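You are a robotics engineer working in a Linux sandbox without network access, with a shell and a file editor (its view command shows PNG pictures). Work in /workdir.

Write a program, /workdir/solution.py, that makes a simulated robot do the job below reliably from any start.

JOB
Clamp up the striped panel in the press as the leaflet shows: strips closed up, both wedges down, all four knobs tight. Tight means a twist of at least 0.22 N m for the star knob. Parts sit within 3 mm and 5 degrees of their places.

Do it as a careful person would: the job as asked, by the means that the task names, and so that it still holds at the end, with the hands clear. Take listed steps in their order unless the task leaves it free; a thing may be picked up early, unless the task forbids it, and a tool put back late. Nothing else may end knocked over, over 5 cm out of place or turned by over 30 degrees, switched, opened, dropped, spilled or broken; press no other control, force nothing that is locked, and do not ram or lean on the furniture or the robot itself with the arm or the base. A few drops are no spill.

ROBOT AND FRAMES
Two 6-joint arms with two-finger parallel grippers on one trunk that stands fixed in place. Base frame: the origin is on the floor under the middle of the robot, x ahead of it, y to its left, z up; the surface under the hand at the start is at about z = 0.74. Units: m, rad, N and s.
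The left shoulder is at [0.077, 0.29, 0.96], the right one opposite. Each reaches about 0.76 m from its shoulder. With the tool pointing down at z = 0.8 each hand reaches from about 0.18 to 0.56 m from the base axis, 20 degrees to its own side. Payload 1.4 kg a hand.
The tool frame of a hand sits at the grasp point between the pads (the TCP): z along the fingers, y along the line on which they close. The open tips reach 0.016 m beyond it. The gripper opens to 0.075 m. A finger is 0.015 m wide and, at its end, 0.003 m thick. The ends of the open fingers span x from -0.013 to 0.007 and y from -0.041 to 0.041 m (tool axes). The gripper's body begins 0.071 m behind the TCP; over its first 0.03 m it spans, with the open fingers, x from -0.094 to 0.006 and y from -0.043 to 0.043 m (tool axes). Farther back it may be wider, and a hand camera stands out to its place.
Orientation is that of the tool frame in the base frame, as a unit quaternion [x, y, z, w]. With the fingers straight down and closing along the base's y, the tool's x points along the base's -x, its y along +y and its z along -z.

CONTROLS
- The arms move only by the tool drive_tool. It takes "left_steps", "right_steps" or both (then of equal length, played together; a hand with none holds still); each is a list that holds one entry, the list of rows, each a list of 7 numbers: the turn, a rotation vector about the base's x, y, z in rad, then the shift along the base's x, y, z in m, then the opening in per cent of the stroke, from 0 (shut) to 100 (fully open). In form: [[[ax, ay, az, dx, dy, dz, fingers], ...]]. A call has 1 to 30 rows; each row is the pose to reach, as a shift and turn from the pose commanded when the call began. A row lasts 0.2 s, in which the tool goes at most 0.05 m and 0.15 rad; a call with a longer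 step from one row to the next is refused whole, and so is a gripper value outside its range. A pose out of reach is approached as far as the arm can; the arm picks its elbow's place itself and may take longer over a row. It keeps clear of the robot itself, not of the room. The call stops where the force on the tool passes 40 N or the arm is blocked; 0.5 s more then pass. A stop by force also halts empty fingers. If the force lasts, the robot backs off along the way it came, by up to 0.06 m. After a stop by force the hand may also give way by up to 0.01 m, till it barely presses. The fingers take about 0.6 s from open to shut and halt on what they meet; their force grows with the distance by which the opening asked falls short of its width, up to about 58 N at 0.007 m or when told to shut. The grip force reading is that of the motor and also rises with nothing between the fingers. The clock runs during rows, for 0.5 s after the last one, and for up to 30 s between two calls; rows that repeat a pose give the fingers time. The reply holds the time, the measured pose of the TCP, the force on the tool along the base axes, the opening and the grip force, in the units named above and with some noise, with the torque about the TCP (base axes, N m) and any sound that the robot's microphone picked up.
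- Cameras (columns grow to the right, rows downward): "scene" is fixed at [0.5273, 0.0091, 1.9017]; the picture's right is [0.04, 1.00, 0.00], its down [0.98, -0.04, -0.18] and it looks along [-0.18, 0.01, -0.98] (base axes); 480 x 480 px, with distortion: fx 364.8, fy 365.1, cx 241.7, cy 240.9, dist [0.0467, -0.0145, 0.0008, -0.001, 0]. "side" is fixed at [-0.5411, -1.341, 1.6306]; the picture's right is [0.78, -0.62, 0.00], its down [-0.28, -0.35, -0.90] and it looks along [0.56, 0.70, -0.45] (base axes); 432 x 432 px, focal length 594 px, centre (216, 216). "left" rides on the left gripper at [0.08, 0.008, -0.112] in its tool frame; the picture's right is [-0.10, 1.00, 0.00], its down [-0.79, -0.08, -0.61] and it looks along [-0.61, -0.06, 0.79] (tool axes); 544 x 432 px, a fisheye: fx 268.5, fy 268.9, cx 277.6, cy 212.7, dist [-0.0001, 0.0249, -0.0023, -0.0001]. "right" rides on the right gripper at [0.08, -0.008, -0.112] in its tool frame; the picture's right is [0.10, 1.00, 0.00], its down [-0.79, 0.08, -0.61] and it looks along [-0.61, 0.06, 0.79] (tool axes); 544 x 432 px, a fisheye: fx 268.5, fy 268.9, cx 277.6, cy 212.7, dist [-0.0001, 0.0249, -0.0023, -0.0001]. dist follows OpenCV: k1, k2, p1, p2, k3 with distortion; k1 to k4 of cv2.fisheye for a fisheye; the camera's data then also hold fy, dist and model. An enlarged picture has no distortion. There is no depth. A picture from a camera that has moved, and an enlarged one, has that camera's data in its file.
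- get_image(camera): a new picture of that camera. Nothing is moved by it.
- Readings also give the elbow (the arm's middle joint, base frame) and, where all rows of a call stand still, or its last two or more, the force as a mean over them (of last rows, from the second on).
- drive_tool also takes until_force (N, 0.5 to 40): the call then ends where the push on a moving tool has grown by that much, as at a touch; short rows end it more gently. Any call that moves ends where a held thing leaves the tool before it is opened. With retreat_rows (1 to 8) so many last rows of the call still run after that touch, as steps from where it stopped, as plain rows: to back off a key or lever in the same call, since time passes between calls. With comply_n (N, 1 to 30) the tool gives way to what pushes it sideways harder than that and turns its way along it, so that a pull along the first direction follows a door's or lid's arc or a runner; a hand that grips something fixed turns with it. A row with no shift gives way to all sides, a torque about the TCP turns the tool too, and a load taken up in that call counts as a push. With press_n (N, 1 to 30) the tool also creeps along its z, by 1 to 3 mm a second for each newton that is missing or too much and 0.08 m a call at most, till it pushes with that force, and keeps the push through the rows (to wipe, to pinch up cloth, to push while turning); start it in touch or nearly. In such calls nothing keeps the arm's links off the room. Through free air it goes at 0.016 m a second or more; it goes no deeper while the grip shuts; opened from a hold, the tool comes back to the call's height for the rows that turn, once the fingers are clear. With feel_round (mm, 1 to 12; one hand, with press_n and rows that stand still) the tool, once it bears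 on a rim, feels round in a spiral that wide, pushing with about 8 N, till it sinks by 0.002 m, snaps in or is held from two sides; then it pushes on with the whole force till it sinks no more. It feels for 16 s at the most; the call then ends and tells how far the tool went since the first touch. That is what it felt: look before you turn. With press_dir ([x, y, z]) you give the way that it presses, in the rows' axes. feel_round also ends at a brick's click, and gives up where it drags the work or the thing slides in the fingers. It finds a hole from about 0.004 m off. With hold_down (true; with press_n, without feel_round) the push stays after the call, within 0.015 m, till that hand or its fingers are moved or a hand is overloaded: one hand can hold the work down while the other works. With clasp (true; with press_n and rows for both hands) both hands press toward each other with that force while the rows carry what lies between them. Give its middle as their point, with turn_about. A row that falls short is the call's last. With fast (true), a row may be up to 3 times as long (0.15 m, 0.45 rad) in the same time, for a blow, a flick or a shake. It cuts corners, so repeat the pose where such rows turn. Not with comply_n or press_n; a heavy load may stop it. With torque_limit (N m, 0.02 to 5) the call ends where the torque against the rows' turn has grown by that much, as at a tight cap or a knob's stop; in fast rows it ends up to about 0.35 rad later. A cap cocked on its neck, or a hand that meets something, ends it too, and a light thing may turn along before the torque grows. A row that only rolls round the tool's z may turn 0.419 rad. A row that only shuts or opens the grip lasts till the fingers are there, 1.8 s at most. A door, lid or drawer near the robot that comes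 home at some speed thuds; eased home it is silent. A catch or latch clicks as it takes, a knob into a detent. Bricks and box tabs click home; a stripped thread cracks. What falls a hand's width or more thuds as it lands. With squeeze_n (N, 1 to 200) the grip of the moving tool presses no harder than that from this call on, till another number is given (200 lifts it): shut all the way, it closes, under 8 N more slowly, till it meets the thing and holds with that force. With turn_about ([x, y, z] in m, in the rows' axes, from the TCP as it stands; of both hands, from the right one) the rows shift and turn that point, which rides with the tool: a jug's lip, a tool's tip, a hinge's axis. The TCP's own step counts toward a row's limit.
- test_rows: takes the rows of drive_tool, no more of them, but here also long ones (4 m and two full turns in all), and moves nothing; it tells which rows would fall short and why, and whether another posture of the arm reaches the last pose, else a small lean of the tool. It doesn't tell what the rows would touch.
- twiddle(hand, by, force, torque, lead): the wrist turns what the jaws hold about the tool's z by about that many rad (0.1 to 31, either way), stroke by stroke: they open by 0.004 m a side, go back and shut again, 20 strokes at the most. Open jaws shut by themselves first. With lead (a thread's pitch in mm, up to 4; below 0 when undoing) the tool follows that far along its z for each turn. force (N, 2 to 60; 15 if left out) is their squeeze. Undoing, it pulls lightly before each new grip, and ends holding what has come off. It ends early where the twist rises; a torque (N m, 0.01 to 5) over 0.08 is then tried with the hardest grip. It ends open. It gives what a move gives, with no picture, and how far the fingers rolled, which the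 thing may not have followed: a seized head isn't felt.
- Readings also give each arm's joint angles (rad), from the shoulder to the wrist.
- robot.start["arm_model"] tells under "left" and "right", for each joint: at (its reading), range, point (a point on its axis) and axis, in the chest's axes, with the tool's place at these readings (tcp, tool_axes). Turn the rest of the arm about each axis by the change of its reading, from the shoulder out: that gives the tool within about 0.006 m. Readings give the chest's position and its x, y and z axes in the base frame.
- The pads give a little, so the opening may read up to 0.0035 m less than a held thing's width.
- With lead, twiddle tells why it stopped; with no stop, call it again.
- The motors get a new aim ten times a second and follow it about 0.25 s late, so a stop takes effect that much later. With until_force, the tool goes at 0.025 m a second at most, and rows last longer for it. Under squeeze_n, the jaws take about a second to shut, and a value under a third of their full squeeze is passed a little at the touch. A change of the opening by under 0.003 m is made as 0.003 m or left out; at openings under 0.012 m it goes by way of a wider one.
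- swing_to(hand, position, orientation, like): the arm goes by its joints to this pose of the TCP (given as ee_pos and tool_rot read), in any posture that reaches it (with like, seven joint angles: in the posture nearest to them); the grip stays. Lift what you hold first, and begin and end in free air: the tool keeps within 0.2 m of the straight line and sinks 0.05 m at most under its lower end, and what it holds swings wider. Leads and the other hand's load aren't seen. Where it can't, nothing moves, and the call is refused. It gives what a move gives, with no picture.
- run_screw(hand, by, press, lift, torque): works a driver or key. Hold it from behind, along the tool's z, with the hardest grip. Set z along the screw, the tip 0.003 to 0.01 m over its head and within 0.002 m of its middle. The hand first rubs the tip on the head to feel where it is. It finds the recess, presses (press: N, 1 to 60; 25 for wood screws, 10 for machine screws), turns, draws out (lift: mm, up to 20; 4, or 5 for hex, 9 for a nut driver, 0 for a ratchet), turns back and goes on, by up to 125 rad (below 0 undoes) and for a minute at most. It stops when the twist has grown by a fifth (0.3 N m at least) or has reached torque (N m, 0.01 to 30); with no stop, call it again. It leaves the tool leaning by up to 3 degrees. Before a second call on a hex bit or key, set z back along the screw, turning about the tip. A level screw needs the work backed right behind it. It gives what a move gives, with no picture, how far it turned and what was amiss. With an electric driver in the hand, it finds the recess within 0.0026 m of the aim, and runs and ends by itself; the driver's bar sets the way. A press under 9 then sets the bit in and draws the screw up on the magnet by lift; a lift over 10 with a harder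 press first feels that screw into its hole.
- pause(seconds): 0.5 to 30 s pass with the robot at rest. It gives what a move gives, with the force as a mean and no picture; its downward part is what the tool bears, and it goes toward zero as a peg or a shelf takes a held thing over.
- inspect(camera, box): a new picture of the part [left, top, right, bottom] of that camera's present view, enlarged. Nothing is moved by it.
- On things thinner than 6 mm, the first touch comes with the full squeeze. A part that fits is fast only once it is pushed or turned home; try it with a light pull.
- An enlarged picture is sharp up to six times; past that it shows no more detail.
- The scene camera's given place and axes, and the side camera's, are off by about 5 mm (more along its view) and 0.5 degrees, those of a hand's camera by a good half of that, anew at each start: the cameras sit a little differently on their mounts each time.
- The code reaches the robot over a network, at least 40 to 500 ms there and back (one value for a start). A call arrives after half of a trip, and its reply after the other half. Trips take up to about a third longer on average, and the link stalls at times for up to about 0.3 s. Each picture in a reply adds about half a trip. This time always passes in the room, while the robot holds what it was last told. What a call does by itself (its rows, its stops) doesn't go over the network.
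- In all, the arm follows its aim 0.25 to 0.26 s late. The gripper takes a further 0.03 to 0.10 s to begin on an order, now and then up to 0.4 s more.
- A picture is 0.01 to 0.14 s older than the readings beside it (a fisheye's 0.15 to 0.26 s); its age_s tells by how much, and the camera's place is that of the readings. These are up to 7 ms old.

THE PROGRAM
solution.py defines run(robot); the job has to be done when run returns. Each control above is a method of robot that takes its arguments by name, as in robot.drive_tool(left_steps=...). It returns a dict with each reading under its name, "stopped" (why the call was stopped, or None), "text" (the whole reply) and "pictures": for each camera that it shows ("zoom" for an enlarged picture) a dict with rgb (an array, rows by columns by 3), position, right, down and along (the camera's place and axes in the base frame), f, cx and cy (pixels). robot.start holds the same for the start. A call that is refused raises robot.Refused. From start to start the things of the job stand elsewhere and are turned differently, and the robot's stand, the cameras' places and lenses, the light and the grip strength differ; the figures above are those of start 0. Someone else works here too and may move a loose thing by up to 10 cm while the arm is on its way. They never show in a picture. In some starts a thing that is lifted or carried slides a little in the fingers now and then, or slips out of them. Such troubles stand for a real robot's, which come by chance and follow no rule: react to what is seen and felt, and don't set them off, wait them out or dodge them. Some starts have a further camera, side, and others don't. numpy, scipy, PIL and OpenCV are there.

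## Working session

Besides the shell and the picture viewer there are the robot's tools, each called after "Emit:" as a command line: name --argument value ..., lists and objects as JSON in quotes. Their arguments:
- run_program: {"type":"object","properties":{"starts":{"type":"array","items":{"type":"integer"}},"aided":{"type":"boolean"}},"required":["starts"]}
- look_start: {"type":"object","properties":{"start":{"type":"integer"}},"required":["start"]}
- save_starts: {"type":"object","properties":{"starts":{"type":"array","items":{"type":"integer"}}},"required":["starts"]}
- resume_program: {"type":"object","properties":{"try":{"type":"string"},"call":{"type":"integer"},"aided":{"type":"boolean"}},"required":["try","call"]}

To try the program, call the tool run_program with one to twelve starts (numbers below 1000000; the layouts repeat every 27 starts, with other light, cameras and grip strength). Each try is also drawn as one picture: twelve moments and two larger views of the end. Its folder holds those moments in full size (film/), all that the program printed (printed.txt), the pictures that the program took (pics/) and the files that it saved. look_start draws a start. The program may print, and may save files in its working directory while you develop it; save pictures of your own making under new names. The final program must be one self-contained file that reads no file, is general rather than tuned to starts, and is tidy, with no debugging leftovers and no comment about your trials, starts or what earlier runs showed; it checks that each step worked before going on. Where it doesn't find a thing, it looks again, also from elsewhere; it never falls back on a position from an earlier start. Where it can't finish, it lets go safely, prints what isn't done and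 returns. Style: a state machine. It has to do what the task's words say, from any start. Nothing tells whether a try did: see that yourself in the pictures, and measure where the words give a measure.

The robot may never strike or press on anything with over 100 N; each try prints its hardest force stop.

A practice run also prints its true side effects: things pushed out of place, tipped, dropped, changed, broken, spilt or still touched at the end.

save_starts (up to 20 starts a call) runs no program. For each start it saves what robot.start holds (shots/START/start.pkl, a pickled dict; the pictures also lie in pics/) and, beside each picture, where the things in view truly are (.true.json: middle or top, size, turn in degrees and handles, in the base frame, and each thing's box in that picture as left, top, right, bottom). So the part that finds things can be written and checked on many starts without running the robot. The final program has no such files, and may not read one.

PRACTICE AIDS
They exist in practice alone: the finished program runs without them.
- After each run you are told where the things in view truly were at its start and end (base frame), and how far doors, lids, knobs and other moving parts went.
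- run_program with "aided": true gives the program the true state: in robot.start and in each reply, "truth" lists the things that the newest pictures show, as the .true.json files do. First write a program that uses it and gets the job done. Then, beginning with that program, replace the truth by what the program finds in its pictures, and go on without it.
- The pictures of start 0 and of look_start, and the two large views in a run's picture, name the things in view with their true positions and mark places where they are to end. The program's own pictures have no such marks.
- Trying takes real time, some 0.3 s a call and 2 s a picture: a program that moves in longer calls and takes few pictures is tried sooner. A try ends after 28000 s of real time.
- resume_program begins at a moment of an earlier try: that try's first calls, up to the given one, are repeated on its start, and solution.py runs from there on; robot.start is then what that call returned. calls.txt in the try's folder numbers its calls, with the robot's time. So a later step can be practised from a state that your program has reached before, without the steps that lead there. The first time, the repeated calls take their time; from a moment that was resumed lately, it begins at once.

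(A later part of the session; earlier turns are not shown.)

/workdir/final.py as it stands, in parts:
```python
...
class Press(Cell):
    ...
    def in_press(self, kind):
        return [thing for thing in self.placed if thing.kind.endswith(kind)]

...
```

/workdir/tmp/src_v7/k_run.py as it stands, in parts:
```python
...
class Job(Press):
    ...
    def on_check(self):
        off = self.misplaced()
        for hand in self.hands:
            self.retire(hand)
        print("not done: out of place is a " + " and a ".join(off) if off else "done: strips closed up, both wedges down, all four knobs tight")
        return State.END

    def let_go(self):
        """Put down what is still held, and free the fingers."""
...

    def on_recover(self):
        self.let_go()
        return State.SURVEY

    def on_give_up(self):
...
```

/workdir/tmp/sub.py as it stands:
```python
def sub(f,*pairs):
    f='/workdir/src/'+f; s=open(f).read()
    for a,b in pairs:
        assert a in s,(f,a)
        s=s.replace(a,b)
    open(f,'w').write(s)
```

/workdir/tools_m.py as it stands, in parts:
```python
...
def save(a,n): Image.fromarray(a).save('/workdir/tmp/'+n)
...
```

View /workdir/tmp/z.png

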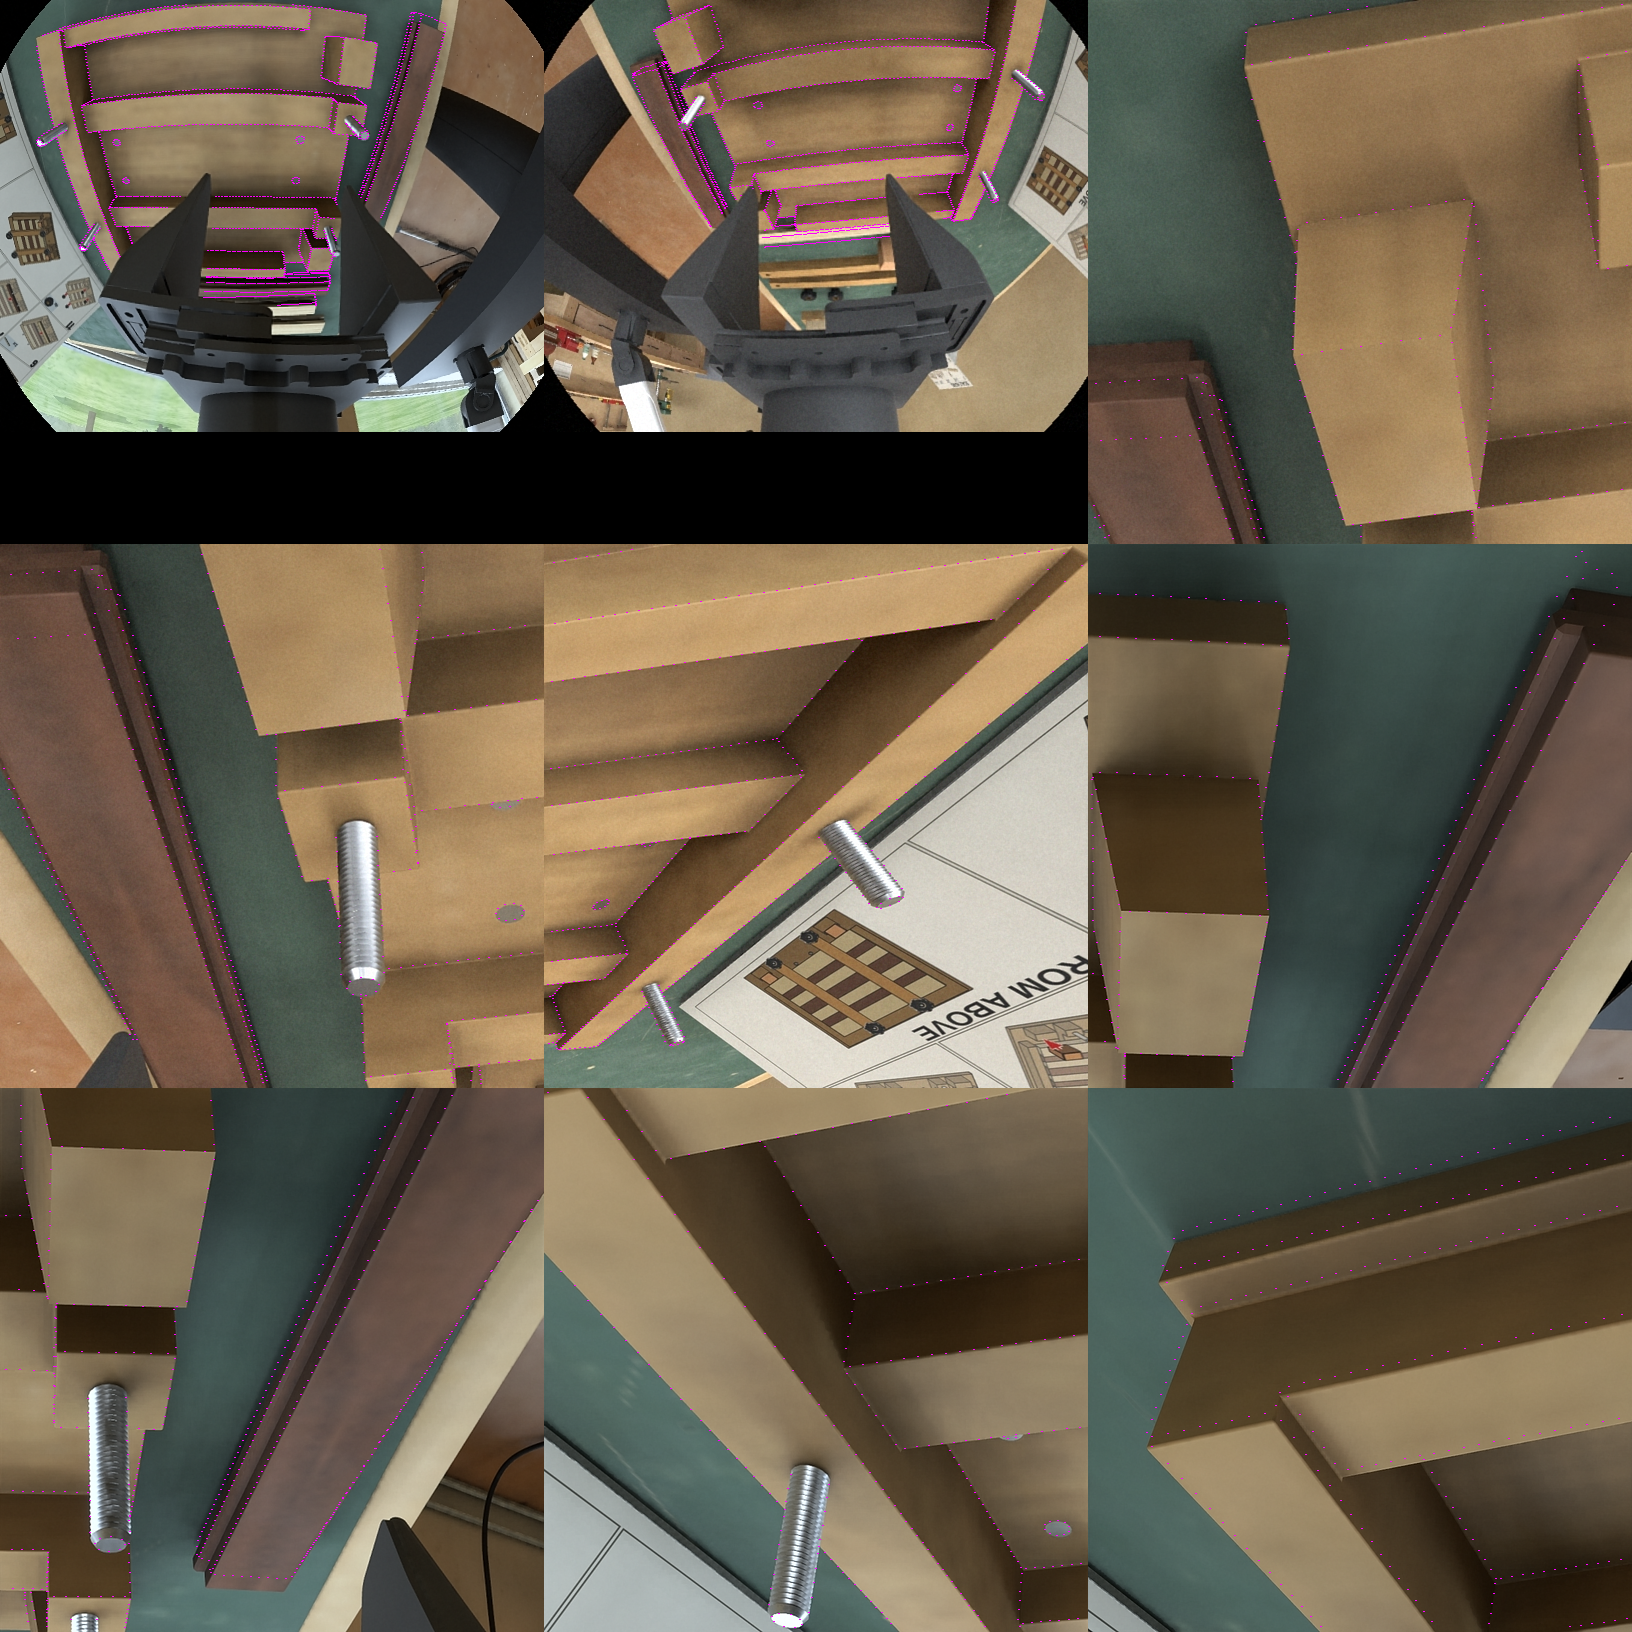

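```bash
cd /workdir && python - <<'E'
from PIL import Image
import glob
fs=sorted(glob.glob('runs/003_start6/pics/*zoom.png'))
ims=[Image.open(f).convert('RGB') for f in fs]
print([i.size for i in ims])
W=Image.new('RGB',(1400,700))
for k,i in enumerate(ims):
    i=i.copy(); i.thumbnail((350,350)); W.paste(i,(350*(k%4),350*(k//4)))
W.save('tmp/a.jpg',quality=85)
E
ls runs/004_start6/pics runs/005_start6/pics | tr '\n' ' ' | sed 's/[0-9]*_[a-z]*.json//g' | cut -c1-1200
```

```text
[(480, 480), (480, 480), (480, 480), (480, 480), (480, 480), (480, 480), (480, 480)]
runs/004_start6/pics:  000_left.png  000_right.png  000_scene.png  000_side.png  runs/005_start6/pics:  000_left.png  000_right.png  000_scene.png  000_side.png  002_right.png  003_zoom.png  004_zoom.png  005_scene.png  006_side.png  008_right.png  046_right.png  051_right.png  054_right.png  057_right.png  059_right.png  060_zoom.png  063_right.png  064_zoom.png  065_scene.png  066_side.png  068_right.png  070_right.png  073_left.png  075_left.png  076_scene.png  077_side.png 
```

View /workdir/tmp/a.jpg

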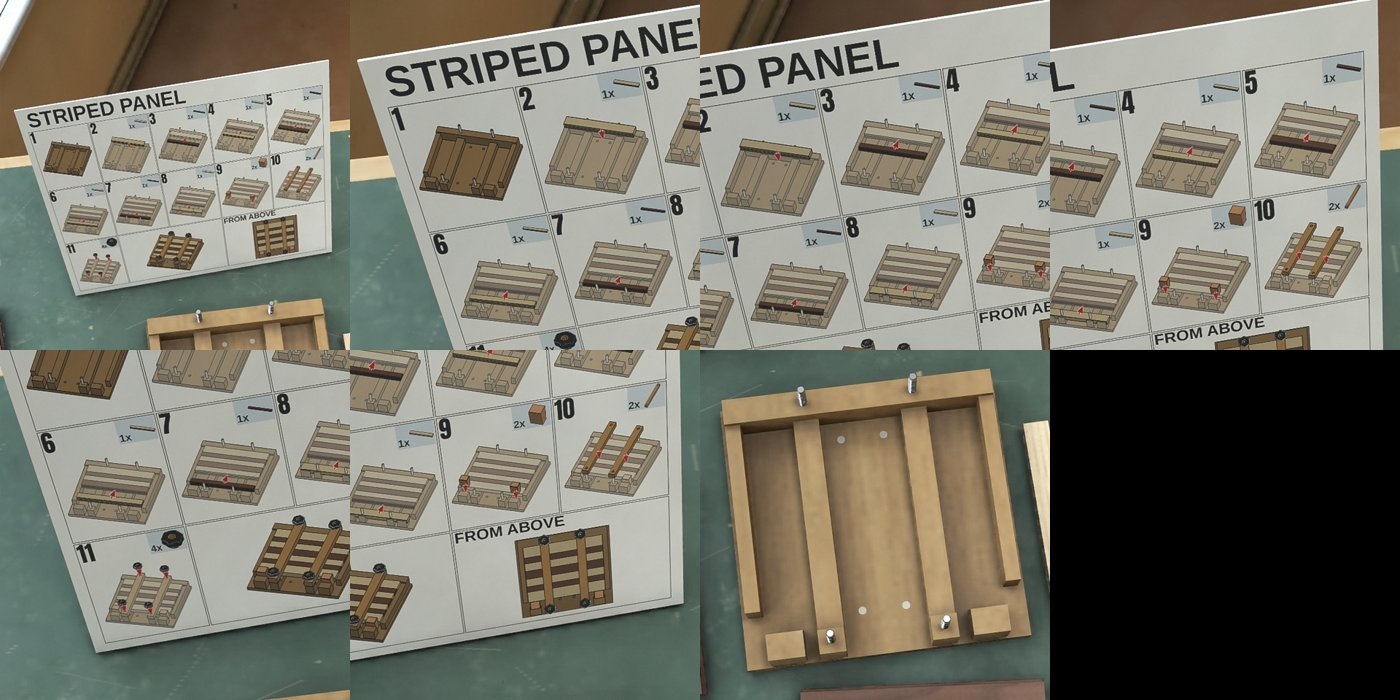

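```bash
cd /workdir/tmp && python - <<'E'
from sub import sub
sub('k_run.py',
('''        print("not done: out of place is a " + " and a ".join(off) if off else "done: strips closed up, both wedges down, all four knobs tight")
''','''        twists = ", ".join(f"{knob.twist:.2f}" for knob in self.in_press("knob"))
        print("not done: out of place is a " + " and a ".join(off) if off else f"done: strips closed up, wedges down, knobs tight at {twists} N m")
'''),
('''    def on_recover(self):
        self.let_go()
''','''    def on_recover(self):
        print(f"recovering: {self.troubles[-1]}")
        self.let_go()
'''))
E
cd .. && ./freeze.sh
```

```text
(no output)
```

Emit:
run_program --starts '[412,413,414,415,416,417,418,419,420,421,422,423]' --aided true

```text
start 412: the program ran to its end; ended at 2189 s after 1133 calls; force stops 0; side effects: none; picture: runs/061_start412/film.png
truly, at the start (base frame, m): wide ash strip middle [0.371, 0.293, 0.749], turned 0.0 degrees; narrow walnut strip middle [0.466, 0.354, 0.749], turned 166.0 degrees; narrow ash strip middle [0.393, -0.245, 0.749], turned -8.0 degrees; wide walnut strip middle [0.255, -0.412, 0.749], turned -92.0 degrees; narrow ash strip middle [0.382, 0.235, 0.749], turned 0.0 degrees; narrow walnut strip middle [0.347, 0.168, 0.749], turned 11.0 degrees; wide ash strip middle [0.381, 0.433, 0.749], turned 179.0 degrees; press wedge middle [0.488, -0.377, 0.763], turned -51.0 degrees; oak clamping bar middle [0.566, -0.542, 0.75], turned -97.0 degrees; press wedge middle [0.637, -0.318, 0.763], turned 79.0 degrees; oak clamping bar middle [0.557, -0.346, 0.75], turned 0.0 degrees; star knob middle [0.338, -0.495, 0.751], turned -116.0 degrees; star knob middle [0.694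, -0.333, 0.751], turned -52.0 degrees; star knob middle [0.34, -0.353, 0.751], turned -85.0 degrees; star knob middle [0.424, -0.315, 0.751], turned 8.0 degrees; model divider middle [0.295, -0.623, 0.8], turned -90.0 degrees
truly, at the end (base frame, m): wide ash strip middle [0.505, -0.02, 0.781], turned -90.0 degrees; narrow walnut strip middle [0.377, -0.02, 0.781], turned 90.0 degrees; narrow ash strip middle [0.4, -0.02, 0.781], turned 90.0 degrees; wide walnut strip middle [0.427, -0.02, 0.781], turned 90.0 degrees; narrow ash strip middle [0.454, -0.021, 0.781], turned -90.0 degrees; narrow walnut strip middle [0.477, -0.02, 0.781], turned -90.0 degrees; wide ash strip middle [0.349, -0.02, 0.781], turned 90.0 degrees; press wedge middle [0.317, -0.12, 0.783], turned -90.0 degrees; oak clamping bar middle [0.416, 0.035, 0.8], turned -90.0 degrees; press wedge middle [0.317, 0.079, 0.785], turned -90.0 degrees; oak clamping bar middle [0.415, -0.074, 0.8], turned 90.0 degrees; star knob middle [0.536, -0.075, 0.821], turned 146.0 degrees; star knob middle [0.294, 0.035, 0.821], turned -29.0 degrees; star knob middle [0.536, 0.035, 0.821], turned 172.0 degrees; star knob middle [0.294, -0.075, 0.821], turned 15.0 degrees; model divider middle [0.295, -0.623, 0.8], turned -90.0 degrees
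recovering: the wedge is not where it was expected
done: strips closed up, wedges down, knobs tight at 0.43, 0.69, 0.68, 0.51 N m

start 413: the program ran to its end; ended at 2323 s after 1141 calls; force stops 0; side effects: none; picture: runs/061_start413/film.png
truly, at the start (base frame, m): wide ash strip middle [0.387, 0.3, 0.749], turned 5.0 degrees; narrow walnut strip middle [0.389, 0.373, 0.749], turned -4.0 degrees; narrow ash strip middle [0.429, -0.205, 0.749], turned -3.0 degrees; wide walnut strip middle [0.437, -0.277, 0.749], turned 5.0 degrees; narrow ash strip middle [0.415, 0.223, 0.749], turned 2.0 degrees; narrow walnut strip middle [0.607, 0.26, 0.749], turned -83.0 degrees; wide ash strip middle [0.415, 0.435, 0.749], turned 178.0 degrees; press wedge middle [0.605, -0.432, 0.763], turned 128.0 degrees; oak clamping bar middle [0.4, -0.345, 0.75], turned -87.0 degrees; press wedge middle [0.445, -0.543, 0.763], turned 30.0 degrees; oak clamping bar middle [0.419, -0.409, 0.75], turned -87.0 degrees; star knob middle [0.42, -0.479, 0.751], turned 72.0 degrees; star knob middle [0.328, -0.545, 0.751], turned -15.0 degrees; star knob middle [0.623, -0.245, 0.751], turned -80.0 degrees; star knob middle [0.623, -0.316, 0.751], turned 174.0 degrees; model divider middle [0.345, -0.623, 0.8], turned -90.0 degrees
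truly, at the end (base frame, m): wide ash strip middle [0.555, -0.02, 0.781], turned -90.0 degrees; narrow walnut strip middle [0.527, -0.02, 0.781], turned -90.0 degrees; narrow ash strip middle [0.504, -0.019, 0.781], turned 90.0 degrees; wide walnut strip middle [0.477, -0.02, 0.781], turned 90.0 degrees; narrow ash strip middle [0.45, -0.02, 0.781], turned -90.0 degrees; narrow walnut strip middle [0.427, -0.02, 0.781], turned -90.0 degrees; wide ash strip middle [0.399, -0.021, 0.781], turned 90.0 degrees; press wedge middle [0.367, 0.08, 0.782], turned -90.0 degrees; oak clamping bar middle [0.465, 0.035, 0.8], turned -90.0 degrees; press wedge middle [0.367, -0.119, 0.784], turned -90.0 degrees; oak clamping bar middle [0.466, -0.074, 0.8], turned -90.0 degrees; star knob middle [0.344, -0.075, 0.821], turned 113.0 degrees; star knob middle [0.344, 0.035, 0.821], turned 26.0 degrees; star knob middle [0.586, -0.075, 0.821], turned -169.0 degrees; star knob middle [0.586, 0.035, 0.821], turned 125.0 degrees; model divider middle [0.345, -0.623, 0.8], turned -90.0 degrees
done: strips closed up, wedges down, knobs tight at 0.66, 0.56, 0.99, 0.56 N m

start 414: the program ran to its end; ended at 2064 s after 1146 calls; force stops 0; side effects: none; picture: runs/061_start414/film.png
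truly, at the start (base frame, m): wide ash strip middle [0.389, 0.245, 0.749], turned -3.0 degrees; narrow walnut strip middle [0.373, 0.333, 0.749], turned 9.0 degrees; narrow ash strip middle [0.514, -0.281, 0.749], turned 3.0 degrees; wide walnut strip middle [0.44, -0.335, 0.749], turned 0.0 degrees; narrow ash strip middle [0.432, 0.185, 0.749], turned 0.0 degrees; narrow walnut strip middle [0.47, 0.13, 0.749], turned -5.0 degrees; wide ash strip middle [0.454, 0.383, 0.749], turned -179.0 degrees; press wedge middle [0.662, -0.169, 0.763], turned -6.0 degrees; oak clamping bar middle [0.433, -0.391, 0.75], turned -87.0 degrees; press wedge middle [0.722, -0.435, 0.763], turned -92.0 degrees; oak clamping bar middle [0.461, -0.474, 0.75], turned -83.0 degrees; star knob middle [0.265, -0.331, 0.751], turned 111.0 degrees; star knob middle [0.683, -0.494, 0.751], turned 162.0 degrees; star knob middle [0.408, -0.585, 0.751], turned 140.0 degrees; star knob middle [0.273, -0.472, 0.751], turned 24.0 degrees
truly, at the end (base frame, m): wide ash strip middle [0.555, -0.07, 0.781], turned -90.0 degrees; narrow walnut strip middle [0.427, -0.07, 0.781], turned -90.0 degrees; narrow ash strip middle [0.504, -0.069, 0.781], turned 90.0 degrees; wide walnut strip middle [0.477, -0.07, 0.781], turned 90.0 degrees; narrow ash strip middle [0.45, -0.07, 0.781], turned -90.0 degrees; narrow walnut strip middle [0.527, -0.07, 0.781], turned -90.0 degrees; wide ash strip middle [0.399, -0.07, 0.781], turned 90.0 degrees; press wedge middle [0.367, 0.029, 0.782], turned -90.0 degrees; oak clamping bar middle [0.466, -0.015, 0.8], turned -90.0 degrees; press wedge middle [0.367, -0.17, 0.783], turned -90.0 degrees; oak clamping bar middle [0.466, -0.125, 0.8], turned -90.0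 degrees; star knob middle [0.344, -0.125, 0.821], turned -123.0 degrees; star knob middle [0.344, -0.015, 0.821], turned -177.0 degrees; star knob middle [0.586, -0.125, 0.821], turned 45.0 degrees; star knob middle [0.586, -0.015, 0.821], turned 89.0 degrees; model divider middle [0.345, -0.673, 0.8], turned -90.0 degrees
done: strips closed up, wedges down, knobs tight at 0.54, 0.70, 0.86, 0.57 N m

start 415: the program ran to its end; ended at 2149 s after 1200 calls; force stops 0; side effects: none; picture: runs/061_start415/film.png
truly, at the start (base frame, m): wide ash strip middle [0.324, 0.386, 0.749], turned 1.0 degrees; narrow walnut strip middle [0.389, 0.262, 0.749], turned -180.0 degrees; narrow ash strip middle [0.448, -0.103, 0.749], turned -1.0 degrees; wide walnut strip middle [0.402, -0.17, 0.749], turned 3.0 degrees; narrow ash strip middle [0.36, 0.312, 0.749], turned 2.0 degrees; narrow walnut strip middle [0.419, 0.438, 0.749], turned -2.0 degrees; wide ash strip middle [0.51, 0.495, 0.749], turned -177.0 degrees; press wedge middle [0.676, -0.256, 0.763], turned -12.0 degrees; oak clamping bar middle [0.351, -0.232, 0.75], turned -92.0 degrees; press wedge middle [0.319, -0.366, 0.763], turned -28.0 degrees; oak clamping bar middle [0.335, -0.288, 0.75], turned -94.0 degrees; star knob middle [0.387, -0.461, 0.751], turned 21.0 degrees; star knob middle [0.505, -0.298, 0.751], turned -93.0 degrees; star knob middle [0.259, -0.45, 0.751], turned 89.0 degrees; star knob middle [0.574, -0.25, 0.751], turned -146.0 degrees; model divider middle [0.295, -0.523, 0.8], turned -90.0 degrees
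truly, at the end (base frame, m): wide ash strip middle [0.505, 0.08, 0.781], turned -90.0 degrees; narrow walnut strip middle [0.477, 0.081, 0.781], turned 90.0 degrees; narrow ash strip middle [0.454, 0.08, 0.781], turned 90.0 degrees; wide walnut strip middle [0.427, 0.08, 0.781], turned 90.0 degrees; narrow ash strip middle [0.4, 0.08, 0.781], turned -90.0 degrees; narrow walnut strip middle [0.377, 0.081, 0.781], turned -90.0 degrees; wide ash strip middle [0.349, 0.08, 0.781], turned 90.0 degrees; press wedge middle [0.317, 0.179, 0.784], turned -90.0 degrees; oak clamping bar middle [0.416, 0.026, 0.8], turned -90.0 degrees; press wedge middle [0.317, -0.019, 0.784], turned -90.0 degrees; oak clamping bar middle [0.415, 0.136, 0.8], turned -90.0 degrees; star knob middle [0.536, 0.135, 0.821], turned 85.0 degrees; star knob middle [0.294, 0.025, 0.821], turned -77.0 degrees; star knob middle [0.294, 0.135, 0.821], turned 148.0 degrees; star knob middle [0.536, 0.025, 0.821], turned 142.0 degrees; model divider middle [0.295, -0.523, 0.8], turned -90.0 degrees
done: strips closed up, wedges down, knobs tight at 0.51, 0.45, 0.66, 0.48 N m

start 416: the program ran to its end; ended at 2555 s after 1332 calls; force stops 0; side effects: none; picture: runs/061_start416/film.png
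truly, at the start (base frame, m): wide ash strip middle [0.42, 0.4, 0.749], turned 5.0 degrees; narrow walnut strip middle [0.479, 0.49, 0.749], turned 176.0 degrees; narrow ash strip middle [0.48, -0.098, 0.749], turned 2.0 degrees; wide walnut strip middle [0.444, -0.168, 0.749], turned -1.0 degrees; narrow ash strip middle [0.457, 0.338, 0.749], turned -2.0 degrees; narrow walnut strip middle [0.473, 0.268, 0.749], turned -2.0 degrees; wide ash strip middle [0.472, 0.542, 0.749], turned -175.0 degrees; press wedge middle [0.33, -0.01, 0.763], turned -38.0 degrees; oak clamping bar middle [0.435, -0.247, 0.75], turned -88.0 degrees; press wedge middle [0.535, -0.412, 0.763], turned 163.0 degrees; oak clamping bar middle [0.484, -0.3, 0.75], turned -87.0 degrees; star knob middle [0.407, -0.36, 0.751], turned 177.0 degrees; star knob middle [0.472, -0.371, 0.751], turned 87.0 degrees; star knob middle [0.728, -0.321, 0.751], turned -49.0 degrees; star knob middle [0.804, -0.228, 0.751], turned -115.0 degrees; model divider middle [0.395, -0.523, 0.8], turned -90.0 degrees
truly, at the end (base frame, m): wide ash strip middle [0.605, 0.08, 0.781], turned -90.0 degrees; narrow walnut strip middle [0.477, 0.08, 0.781], turned 90.0 degrees; narrow ash strip middle [0.5, 0.08, 0.781], turned 90.0 degrees; wide walnut strip middle [0.527, 0.08, 0.781], turned 90.0 degrees; narrow ash strip middle [0.554, 0.079, 0.781], turned -90.0 degrees; narrow walnut strip middle [0.577, 0.08, 0.781], turned -90.0 degrees; wide ash strip middle [0.449, 0.08, 0.781], turned 90.0 degrees; press wedge middle [0.417, -0.019, 0.782], turned -90.0 degrees; oak clamping bar middle [0.516, 0.136, 0.8], turned -90.0 degrees; press wedge middle [0.417, 0.179, 0.784], turned -90.0 degrees; oak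 clamping bar middle [0.516, 0.025, 0.8], turned -90.0 degrees; star knob middle [0.636, 0.135, 0.821], turned 129.0 degrees; star knob middle [0.394, 0.025, 0.821], turned 145.0 degrees; star knob middle [0.636, 0.025, 0.821], turned -129.0 degrees; star knob middle [0.394, 0.135, 0.821], turned -158.0 degrees; model divider middle [0.395, -0.523, 0.8], turned -90.0 degrees
done: strips closed up, wedges down, knobs tight at 0.52, 0.74, 0.90, 0.62 N m

start 417: the program ran to its end; ended at 2292 s after 1211 calls; force stops 0; side effects: none; picture: runs/061_start417/film.png
truly, at the start (base frame, m): wide ash strip middle [0.475, 0.346, 0.749], turned 0.0 degrees; narrow walnut strip middle [0.341, 0.519, 0.749], turned -116.0 degrees; narrow ash strip middle [0.489, -0.16, 0.749], turned 0.0 degrees; wide walnut strip middle [0.412, -0.229, 0.749], turned 1.0 degrees; narrow ash strip middle [0.482, 0.285, 0.749], turned 0.0 degrees; narrow walnut strip middle [0.489, 0.228, 0.749], turned 0.0 degrees; wide ash strip middle [0.475, 0.469, 0.749], turned -180.0 degrees; press wedge middle [0.357, -0.035, 0.763], turned -57.0 degrees; oak clamping bar middle [0.485, -0.286, 0.75], turned -90.0 degrees; press wedge middle [0.644, -0.245, 0.763], turned -90.0 degrees; oak clamping bar middle [0.554, -0.415, 0.75], turned 107.0 degrees; star knob middle [0.345, -0.104, 0.751], turned 79.0 degrees; star knob middle [0.714, -0.33, 0.751], turned 9.0 degrees; star knob middle [0.694, -0.217, 0.751], turned 4.0 degrees; star knob middle [0.317, -0.459, 0.751], turned -113.0 degrees; model divider middle [0.395, -0.573, 0.8], turned -90.0 degrees
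truly, at the end (base frame, m): wide ash strip middle [0.605, 0.03, 0.781], turned -90.0 degrees; narrow walnut strip middle [0.477, 0.03, 0.781], turned 90.0 degrees; narrow ash strip middle [0.5, 0.029, 0.781], turned 90.0 degrees; wide walnut strip middle [0.527, 0.029, 0.781], turned 90.0 degrees; narrow ash strip middle [0.554, 0.03, 0.781], turned -90.0 degrees; narrow walnut strip middle [0.577, 0.031, 0.781], turned -90.0 degrees; wide ash strip middle [0.449, 0.03, 0.781], turned 90.0 degrees; press wedge middle [0.417, -0.07, 0.784], turned -90.0 degrees; oak clamping bar middle [0.514, 0.085, 0.8], turned -90.0 degrees; press wedge middle [0.417, 0.132, 0.784], turned -90.0 degrees; oak clamping bar middle [0.515, -0.024, 0.8], turned 90.0 degrees; star knob middle [0.636, 0.085, 0.821], turned -2.0 degrees; star knob middle [0.394, 0.085, 0.821], turned -7.0 degrees; star knob middle [0.636, -0.025, 0.821], turned -80.0 degrees; star knob middle [0.394, -0.025, 0.821], turned -115.0 degrees; model divider middle [0.395, -0.573, 0.8], turned -90.0 degrees
recovering: a wide ash has been moved
done: strips closed up, wedges down, knobs tight at 0.48, 0.51, 0.59, 0.48 N m

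start 418: the program ran to its end; ended at 2178 s after 1188 calls; force stops 0; side effects: none; picture: runs/061_start418/film.png
truly, at the start (base frame, m): wide ash strip middle [0.41, 0.301, 0.749], turned 2.0 degrees; narrow walnut strip middle [0.33, 0.38, 0.749], turned -178.0 degrees; narrow ash strip middle [0.38, -0.198, 0.749], turned -1.0 degrees; wide walnut strip middle [0.36, -0.268, 0.749], turned -6.0 degrees; narrow ash strip middle [0.467, 0.234, 0.749], turned 2.0 degrees; narrow walnut strip middle [0.453, 0.182, 0.749], turned 2.0 degrees; wide ash strip middle [0.377, 0.433, 0.749], turned 179.0 degrees; press wedge middle [0.58, -0.119, 0.763], turned -168.0 degrees; oak clamping bar middle [0.371, -0.334, 0.75], turned -89.0 degrees; press wedge middle [0.573, -0.217, 0.763], turned 90.0 degrees; oak clamping bar middle [0.424, -0.426, 0.75], turned -91.0 degrees; star knob middle [0.516, -0.486, 0.751], turned 46.0 degrees; star knob middle [0.713, -0.306, 0.751], turned -115.0 degrees; star knob middle [0.332, -0.477, 0.751], turned 79.0 degrees; star knob middle [0.45, -0.499, 0.751], turned 60.0 degrees; model divider middle [0.295, -0.623, 0.8], turned -90.0 degrees
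truly, at the end (base frame, m): wide ash strip middle [0.505, -0.02, 0.781], turned -90.0 degrees; narrow walnut strip middle [0.377, -0.019, 0.781], turned 90.0 degrees; narrow ash strip middle [0.454, -0.02, 0.781], turned 90.0 degrees; wide walnut strip middle [0.427, -0.02, 0.781], turned 90.0 degrees; narrow ash strip middle [0.4, -0.019, 0.781], turned -90.0 degrees; narrow walnut strip middle [0.477, -0.02, 0.781], turned -90.0 degrees; wide ash strip middle [0.349, -0.02, 0.781], turned 90.0 degrees; press wedge middle [0.317, 0.081, 0.783], turned -90.0 degrees; oak clamping bar middle [0.415, 0.036, 0.8], turned -90.0 degrees; press wedge middle [0.317, -0.119, 0.784], turned -90.0 degrees; oak clamping bar middle [0.415, -0.075, 0.8], turned -90.0 degrees; star knob middle [0.536, -0.075, 0.821], turned 36.0 degrees; star knob middle [0.294, 0.035, 0.821], turned -14.0 degrees; star knob middle [0.536, 0.035, 0.821], turned -1.0 degrees; star knob middle [0.294, -0.075, 0.821], turned 83.0 degrees; model divider middle [0.295, -0.623, 0.8], turned -90.0 degrees
recovering: the narrow ash is not where it was expected
recovering: the left arm stopped: stopped in row 11 (left hand): the held thing left the tool; the commanded pose is now the measured one
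recovering: the fingers missed the narrow walnut
done: strips closed up, wedges down, knobs tight at 0.58, 0.70, 0.86, 0.91 N m

start 419: the program ran to its end; ended at 3097 s after 1577 calls; force stops 0; side effects: none; picture: runs/061_start419/film.png
truly, at the start (base frame, m): wide ash strip middle [0.478, 0.408, 0.749], turned 5.0 degrees; narrow walnut strip middle [0.541, 0.559, 0.749], turned 165.0 degrees; narrow ash strip middle [0.49, -0.111, 0.749], turned -3.0 degrees; wide walnut strip middle [0.525, -0.171, 0.749], turned -1.0 degrees; narrow ash strip middle [0.536, 0.341, 0.749], turned -2.0 degrees; narrow walnut strip middle [0.507, 0.27, 0.749], turned 9.0 degrees; wide ash strip middle [0.489, 0.517, 0.749], turned 174.0 degrees; press wedge middle [0.723, 0.005, 0.763], turned 40.0 degrees; oak clamping bar middle [0.513, -0.247, 0.75], turned -89.0 degrees; press wedge middle [0.456, -0.343, 0.763], turned -49.0 degrees; oak clamping bar middle [0.535, -0.294, 0.75], turned -90.0 degrees; star knob middle [0.377, -0.344, 0.751], turned -177.0 degrees; star knob middle [0.362, -0.174, 0.751], turned 63.0 degrees; star knob middle [0.777, -0.218, 0.751], turned 130.0 degrees; star knob middle [0.411, -0.399, 0.751], turned -89.0 degrees; model divider middle [0.445, -0.523, 0.8], turned -90.0 degrees
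truly, at the end (base frame, m): wide ash strip middle [0.655, 0.08, 0.781], turned -90.0 degrees; narrow walnut strip middle [0.527, 0.08, 0.781], turned 90.0 degrees; narrow ash strip middle [0.55, 0.08, 0.781], turned -90.0 degrees; wide walnut strip middle [0.577, 0.08, 0.781], turned 90.0 degrees; narrow ash strip middle [0.604, 0.08, 0.781], turned -90.0 degrees; narrow walnut strip middle [0.627, 0.081, 0.781], turned -90.0 degrees; wide ash strip middle [0.499, 0.079, 0.781], turned 90.0 degrees; press wedge middle [0.467, 0.179, 0.784], turned -90.0 degrees; oak clamping bar middle [0.565, 0.026, 0.8], turned -90.0 degrees; press wedge middle [0.467, -0.019, 0.783], turned -90.0 degrees; oak clamping bar middle [0.566, 0.136, 0.8], turned -90.0 degrees; star knob middle [0.444, 0.025, 0.821], turned 115.0 degrees; star knob middle [0.686, 0.025, 0.821], turned -15.0 degrees; star knob middle [0.444, 0.135, 0.821], turned 70.0 degrees; star knob middle [0.686, 0.135, 0.821], turned -104.0 degrees; model divider middle [0.445, -0.523, 0.8], turned -90.0 degrees
recovering: the bar is not where it was expected
recovering: the right arm stopped: stopped in row 3 (right hand): the held thing left the tool; the commanded pose is now the measured one
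done: strips closed up, wedges down, knobs tight at 0.49, 0.45, 0.58, 0.54 N m

start 420: the program ran to its end; ended at 2268 s after 1168 calls; force stops 0; side effects: none; picture: runs/061_start420/film.png
truly, at the start (base frame, m): wide ash strip middle [0.485, 0.4, 0.749], turned -4.0 degrees; narrow walnut strip middle [0.359, 0.479, 0.749], turned -2.0 degrees; narrow ash strip middle [0.417, -0.1, 0.749], turned 0.0 degrees; wide walnut strip middle [0.478, -0.183, 0.749], turned 6.0 degrees; narrow ash strip middle [0.415, 0.336, 0.749], turned -1.0 degrees; narrow walnut strip middle [0.411, 0.265, 0.749], turned 9.0 degrees; wide ash strip middle [0.417, 0.534, 0.749], turned -177.0 degrees; press wedge middle [0.648, -0.067, 0.763], turned -162.0 degrees; oak clamping bar middle [0.598, -0.279, 0.75], turned -89.0 degrees; press wedge middle [0.592, -0.083, 0.763], turned -76.0 degrees; oak clamping bar middle [0.37, -0.437, 0.75], turned -76.0 degrees; star knob middle [0.313, -0.274, 0.751], turned -91.0 degrees; star knob middle [0.292, -0.175, 0.751], turned -89.0 degrees; star knob middle [0.677, -0.138, 0.751], turned 100.0 degrees; star knob middle [0.607, -0.367, 0.751], turned 140.0 degrees; model divider middle [0.345, -0.523, 0.8], turned -90.0 degrees
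truly, at the end (base frame, m): wide ash strip middle [0.555, 0.08, 0.781], turned -90.0 degrees; narrow walnut strip middle [0.427, 0.08, 0.781], turned -90.0 degrees; narrow ash strip middle [0.45, 0.08, 0.781], turned -90.0 degrees; wide walnut strip middle [0.477, 0.08, 0.781], turned 90.0 degrees; narrow ash strip middle [0.504, 0.08, 0.781], turned -90.0 degrees; narrow walnut strip middle [0.527, 0.08, 0.781], turned -90.0 degrees; wide ash strip middle [0.399, 0.079, 0.781], turned 90.0 degrees; press wedge middle [0.367, 0.179, 0.784], turned -90.0 degrees; oak clamping bar middle [0.466, 0.026, 0.8], turned -90.0 degrees; press wedge middle [0.367, -0.019, 0.784], turned -90.0 degrees; oak clamping bar middle [0.466, 0.136, 0.8], turned -90.0 degrees; star knob middle [0.586, 0.135, 0.821], turned -141.0 degrees; star knob middle [0.586, 0.025, 0.821], turned -155.0 degrees; star knob middle [0.344, 0.135, 0.821], turned 77.0 degrees; star knob middle [0.344, 0.025, 0.821], turned 120.0 degrees; model divider middle [0.345, -0.523, 0.8], turned -90.0 degrees
done: strips closed up, wedges down, knobs tight at 0.51, 0.42, 0.47, 0.58 N m

start 421: the program ran to its end; ended at 3084 s after 1935 calls; force stops 0; side effects: none; picture: runs/061_start421/film.png
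truly, at the start (base frame, m): wide ash strip middle [0.534, 0.247, 0.749], turned 1.0 degrees; narrow walnut strip middle [0.634, 0.324, 0.749], turned 177.0 degrees; narrow ash strip middle [0.561, -0.282, 0.749], turned -3.0 degrees; wide walnut strip middle [0.507, -0.338, 0.749], turned 1.0 degrees; narrow ash strip middle [0.508, 0.189, 0.749], turned -3.0 degrees; narrow walnut strip middle [0.623, 0.115, 0.749], turned -175.0 degrees; wide ash strip middle [0.479, 0.399, 0.749], turned -180.0 degrees; press wedge middle [0.75, -0.149, 0.763], turned 171.0 degrees; oak clamping bar middle [0.578, -0.397, 0.75], turned -91.0 degrees; press wedge middle [0.395, -0.141, 0.763], turned 83.0 degrees; oak clamping bar middle [0.551, -0.461, 0.75], turned -93.0 degrees; star knob middle [0.705, -0.594, 0.751], turned 164.0 degrees; star knob middle [0.36, -0.244, 0.751], turned 104.0 degrees; star knob middle [0.45, -0.59, 0.751], turned 45.0 degrees; star knob middle [0.619, -0.553, 0.751], turned -5.0 degrees; model divider middle [0.445, -0.673, 0.8], turned -90.0 degrees
truly, at the end (base frame, m): wide ash strip middle [0.655, -0.07, 0.781], turned -90.0 degrees; narrow walnut strip middle [0.627, -0.07, 0.781], turned 90.0 degrees; narrow ash strip middle [0.604, -0.07, 0.781], turned 90.0 degrees; wide walnut strip middle [0.577, -0.07, 0.781], turned 90.0 degrees; narrow ash strip middle [0.55, -0.069, 0.781], turned -90.0 degrees; narrow walnut strip middle [0.527, -0.069, 0.781], turned 90.0 degrees; wide ash strip middle [0.499, -0.069, 0.781], turned 90.0 degrees; press wedge middle [0.468, 0.03, 0.782], turned -90.0 degrees; oak clamping bar middle [0.564, -0.015, 0.8], turned -90.0 degrees; press wedge middle [0.468, -0.171, 0.783], turned -90.0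 degrees; oak clamping bar middle [0.565, -0.125, 0.8], turned -90.0 degrees; star knob middle [0.444, -0.015, 0.821], turned 156.0 degrees; star knob middle [0.444, -0.125, 0.821], turned 75.0 degrees; star knob middle [0.686, -0.015, 0.821], turned 37.0 degrees; star knob middle [0.686, -0.125, 0.821], turned -76.0 degrees
recovering: a narrow ash has been moved
recovering: the right arm stopped: stopped in row 7 (right hand): the held thing left the tool; the commanded pose is now the measured one
recovering: the left arm stopped: stopped in row 4 (left hand): the held thing left the tool; the commanded pose is now the measured one
recovering: the right arm stopped: stopped in row 3 (right hand): the held thing left the tool; the commanded pose is now the measured one
recovering: the right arm stopped: stopped in row 3 (right hand): the held thing left the tool; the commanded pose is now the measured one
done: strips closed up, wedges down, knobs tight at 0.47, 0.53, 0.84, 0.57 N m

start 422: the program ran to its end; ended at 2687 s after 1168 calls; force stops 0; side effects: none; picture: runs/061_start422/film.png
truly, at the start (base frame, m): wide ash strip middle [0.428, 0.242, 0.749], turned -3.0 degrees; narrow walnut strip middle [0.477, 0.328, 0.749], turned 8.0 degrees; narrow ash strip middle [0.45, -0.243, 0.749], turned -1.0 degrees; wide walnut strip middle [0.482, -0.326, 0.749], turned 5.0 degrees; narrow ash strip middle [0.44, 0.178, 0.749], turned -5.0 degrees; narrow walnut strip middle [0.507, 0.12, 0.749], turned 177.0 degrees; wide ash strip middle [0.429, 0.391, 0.749], turned -177.0 degrees; press wedge middle [0.622, -0.4, 0.763], turned 81.0 degrees; oak clamping bar middle [0.445, -0.401, 0.75], turned -89.0 degrees; press wedge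 middle [0.285, -0.22, 0.763], turned 20.0 degrees; oak clamping bar middle [0.435, -0.444, 0.75], turned -90.0 degrees; star knob middle [0.396, -0.54, 0.751], turned -78.0 degrees; star knob middle [0.719, -0.425, 0.751], turned 82.0 degrees; star knob middle [0.559, -0.5, 0.751], turned -95.0 degrees; star knob middle [0.257, -0.484, 0.751], turned 92.0 degrees; model divider middle [0.345, -0.673, 0.8], turned -90.0 degrees
truly, at the end (base frame, m): wide ash strip middle [0.555, -0.069, 0.781], turned -90.0 degrees; narrow walnut strip middle [0.427, -0.069, 0.781], turned -90.0 degrees; narrow ash strip middle [0.504, -0.069, 0.781], turned 90.0 degrees; wide walnut strip middle [0.477, -0.07, 0.781], turned 90.0 degrees; narrow ash strip middle [0.45, -0.07, 0.781], turned -90.0 degrees; narrow walnut strip middle [0.527, -0.069, 0.781], turned 90.0 degrees; wide ash strip middle [0.399, -0.071, 0.781], turned 90.0 degrees; press wedge middle [0.367, 0.03, 0.783], turned -90.0 degrees; oak clamping bar middle [0.465, -0.014, 0.8], turned -90.0 degrees; press wedge middle [0.367, -0.169, 0.783], turned -90.0 degrees; oak clamping bar middle [0.466, -0.125, 0.8], turned -90.0 degrees; star knob middle [0.586, -0.015, 0.821], turned -53.0 degrees; star knob middle [0.344, -0.015, 0.821], turned 86.0 degrees; star knob middle [0.586, -0.125, 0.821], turned -175.0 degrees; star knob middle [0.344, -0.125, 0.821], turned 153.0 degrees; model divider middle [0.345, -0.673, 0.8], turned -90.0 degrees
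recovering: a knob does not come down
done: strips closed up, wedges down, knobs tight at 0.57, 0.54, 0.91, 0.40 N m

start 423: the program ran to its end; ended at 2088 s after 1231 calls; force stops 0; side effects: none; picture: runs/061_start423/film.png
truly, at the start (base frame, m): wide ash strip middle [0.425, 0.396, 0.749], turned 0.0 degrees; narrow walnut strip middle [0.533, 0.476, 0.749], turned -161.0 degrees; narrow ash strip middle [0.431, -0.095, 0.749], turned -3.0 degrees; wide walnut strip middle [0.419, -0.163, 0.749], turned 3.0 degrees; narrow ash strip middle [0.466, 0.331, 0.749], turned 8.0 degrees; narrow walnut strip middle [0.438, 0.266, 0.749], turned -2.0 degrees; wide ash strip middle [0.422, 0.5, 0.749], turned -168.0 degrees; press wedge middle [0.624, 0.104, 0.763], turned -133.0 degrees; oak clamping bar middle [0.253, -0.091, 0.75], turned 1.0 degrees; press wedge middle [0.738, -0.155, 0.763], turned 47.0 degrees; oak clamping bar middle [0.545, -0.409, 0.75], turned -96.0 degrees; star knob middle [0.334, -0.443, 0.751], turned 43.0 degrees; star knob middle [0.414, -0.331, 0.751], turned 69.0 degrees; star knob middle [0.644, -0.093, 0.751], turned 82.0 degrees; star knob middle [0.626, -0.155, 0.751], turned -6.0 degrees; model divider middle [0.345, -0.523, 0.8], turned -90.0 degrees
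truly, at the end (base frame, m): wide ash strip middle [0.555, 0.08, 0.781], turned -90.0 degrees; narrow walnut strip middle [0.427, 0.081, 0.781], turned 90.0 degrees; narrow ash strip middle [0.45, 0.08, 0.781], turned -90.0 degrees; wide walnut strip middle [0.477, 0.079, 0.781], turned 90.0 degrees; narrow ash strip middle [0.504, 0.081, 0.781], turned -90.0 degrees; narrow walnut strip middle [0.527, 0.081, 0.781], turned -90.0 degrees; wide ash strip middle [0.399, 0.08, 0.781], turned 90.0 degrees; press wedge middle [0.367, 0.179, 0.785], turned -90.0 degrees; oak clamping bar middle [0.466, 0.025, 0.8], turned 90.0 degrees; press wedge middle [0.367, -0.019, 0.783], turned -90.0 degrees; oak clamping bar middle [0.466, 0.135, 0.8], turned -90.0 degrees; star knob middle [0.344, 0.135, 0.821], turned 100.0 degrees; star knob middle [0.344, 0.025, 0.821], turned 110.0 degrees; star knob middle [0.586, 0.135, 0.821], turned 22.0 degrees; star knob middle [0.586, 0.025, 0.821], turned -94.0 degrees; model divider middle [0.345, -0.523, 0.8], turned -90.0 degrees
done: strips closed up, wedges down, knobs tight at 0.54, 0.56, 0.79, 0.67 N m
```

```bash
cd /workdir; f=runs/061_start422/notes.txt; n=$(grep -n "TROUBLE" $f | head -1 | cut -d: -f1); sed -n "$((n-140)),$((n+60))p" $f | grep -v "^CALL\|guess\|^move\|still\|  pic" | cut -c1-200 | tail -n 60; grep "knob turned" $f | cut -c1-80 | tr '\n' ';'
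```

```text
  twist 29.87 0.1 -0.01 [-3.8 -2.9  0.8]
  twist 31.86 0.1 -0.0 [-3.9 -3.6  1.6]
  twist 33.86 0.1 -0.0 [-3.5 -3.7  1. ]
  twist 34.23 0.07 -0.03 [4.1 0.8 1.3]
look right agree 0.7997 cam [-0.1   0.22  0.43 -0.21  1.12 -0.22] [('press', 40, 0.85, 0.0), ('wide ash', 54, 0.98, 0.99), ('narrow walnut', 35, 0.86, 0.28), ('bar', 66, 0.86, 0.8), ('bar', 100, 0.77,
knob turned 34.2345 seen higher by 0.4563 0.02
STATE RUN_DOWN 819 1863.5
STROKES [(13.7, 'right', 0.6, 19), (12.8, 'right', 0.72, 19)]
  retry knob 0.7179 0.218
look right agree 0.9016 cam [-0.01 -0.02 -0.3  -0.04  0.96 -0.47] [('press', 85, 0.98, 0.0), ('wide ash', 87, 1.0, 1.0), ('narrow ash', 13, 1.0, 1.0), ('narrow walnut', 68, 1.0, 1.0), ('wide walnut', 
knob turned 0.0 seen higher by 0.5976 0.02
  twist 2.24 0.11 0.0 [-5.3 -3.7 -0.5]
  twist 4.48 0.15 0.02 [-7.1 -4.9  0.4]
  twist 6.72 0.09 -0.02 [-7.7 -3.8 -0.3]
  twist 8.96 0.12 0.0 [-7.8 -4.  -0.5]
  twist 11.21 0.14 0.02 [-5.3 -3.   1. ]
  twist 13.44 0.13 0.01 [-7.8 -3.8  0.2]
  twist 15.68 0.06 -0.06 [-0.1 -0.2 -0.3]
  twist 17.93 0.08 -0.04 [-5.  -3.2  0. ]
  twist 20.17 0.1 -0.01 [-6.1 -3.9 -0.3]
  twist 22.41 0.11 0.0 [-7.9 -5.1  0. ]
  twist 24.64 0.08 -0.03 [-3.5 -2.6  0.5]
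  twist 26.89 0.09 -0.01 [-6.5 -4.2  0.9]
  twist 29.13 0.12 0.01 [-7.  -4.7  0.7]
  twist 31.38 0.06 -0.05 [-5.  -1.8  1.4]
  twist 33.61 0.16 0.05 [-4.  -2.8  1.8]
  twist 34.11 0.04 -0.06 [5.3 0.  0.4]
look right agree 0.9089 cam [ 0.35 -0.06  0.77  0.55  0.01 -0.51] [('press', 83, 0.95, 0.0), ('wide ash', 85, 1.0, 1.0), ('narrow ash', 14, 1.0, 1.0), ('narrow walnut', 69, 0.99, 0.98), ('wide walnut'
knob turned 34.1098 seen higher by 0.4936 0.02
STATE TIGHTEN 910 2133.9
STROKES [(13.7, 'right', 0.6, 19), (13.5, 'right', 0.72, 20)]
look right agree 0.8202 cam [-0.15  0.08 -0.04 -0.26  0.09 -0.54] [('press', 84, 0.68, 0.0), ('wide ash', 87, 0.84, 0.35), ('narrow ash', 14, 1.0, 1.0), ('narrow walnut', 70, 1.0, 1.0), ('wide walnut'
knob turned 34.1098 seen higher by 2.2325 0.02
  twist 34.48 0.14 0.03 [6.7 0.1 1.7]
  twist 34.86 0.04 -0.07 [5.9 0.  0.3]
  twist 35.23 0.1 -0.01 [ 5.2 -0.1  0.2]
  twist 35.6 0.08 -0.02 [-4.  -2.4  2. ]
  twist 35.97 0.09 -0.02 [-3.7 -3.4  1.8]
  twist 36.34 0.1 -0.0 [-5.  -3.9  0.7]
  twist 36.71 0.13 0.03 [4.6 0.7 0.9]
  twist 37.09 0.07 -0.03 [5.2 1.1 1.1]
  twist 37.46 0.1 -0.0 [ 6.   0.1 -0.5]
  twist 37.84 0.08 -0.02 [-3.9 -2.4  1.1]
  twist 38.2 0.13 0.03 [-3.6 -3.6  1.1]
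  twist 38.56 0.27 0.16 [-4.2 -3.4  1.5]
  twist 38.77 0.43 0.32 [6.5 0.1 1.6]
  twist 38.99 1.01 0.9 [ 6.3 -1.5  1.7]
look right agree 0.7865 cam [-0.02  0.1   0.29  0.51 -0.04 -0.14] [('press', 81, 0.6, 0.0), ('wide ash', 88, 0.82, 0.32), ('narrow ash', 12, 1.0, 1.0), ('narrow walnut', 66, 0.98, 0.97), ('wide walnut
knob turned 38.988 seen higher by 3.6956 0.02
TROUBLE a knob does not come down
STATE RECOVER 944 2209.1
STATE SURVEY 947 2214.1
SURVEY [('press', 0), ('leaflet', 0), ('stranger', 0), ('stranger', 0)]
MISSING [] 
STATE TIGHTEN 959 2223.8
STROKES [(12.3, 'right', 0.6, 19), (11.5, 'right', 0.72, 19)]
  retry knob 0.2054 0.2299
look right agree 0.8897 cam [-0.27  0.3  -0.42  0.29  0.51 -0.15] [('press', 75, 0.99, 0.0), ('wide ash', 89, 1.0, 1.0), ('narrow walnut', 73, 0.99, 0.99), ('narrow ash', 58, 1.0, 1.0), ('wide walnut'
knob turned 20.4119 seen higher by -2.8935 0.02
  twist 20.49 0.55 0.44 [6.4 1.1 1.7]
knob turned 0.0 seen higher by 0.4608 0.02;knob turned 34.103 seen higher by 0.4535 0.02;knob turned 0.0 seen higher by 0.6804 0.02;knob turned 34.0892 seen higher by 0.4661 0.02;knob turned 0.0 seen higher by 0.441 0.035;knob turned 34.2345 seen higher by 0.4563 0.02;knob turned 0.0 seen higher by 0.5976 0.02;knob turned 34.1098 seen higher by 0.4936 0.02;knob turned 34.1098 seen higher by 2.2325 0.02;knob turned 38.988 seen higher by 3.6956 0.02;knob turned 20.4119 seen higher by -2.8935 0.02;knob turned 20.6141 seen higher by -3.027 0.02;knob turned 34.2345 seen higher by 0.5757 0.02;knob turned 38.9335 seen higher by 0.4377 0.02;knob turned 34.0892 seen higher by 0.4337 0.02;knob turned 38.3308 seen higher by 0.012 0.02;knob turned 34.103 seen higher by 0.3473 0.02;knob turned 39.3723 seen higher by -0.1959 0.02;knob turned 20.6141 seen higher by -2.9369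 0.02;knob turned 21.3086 seen higher by -2.9925 0.035;knob turned 38.9335 seen higher by 0.2743 0.02;knob turned 39.6301 seen higher by 0.0272 0.02;knob turned 38.3308 seen higher by 0.1732 0.02;knob turned 38.3662 seen higher by 0.1798 0.02;knob turned 39.3723 seen higher by -0.198 0.02;knob turned 39.555 seen higher by -0.1623 0.02;
```

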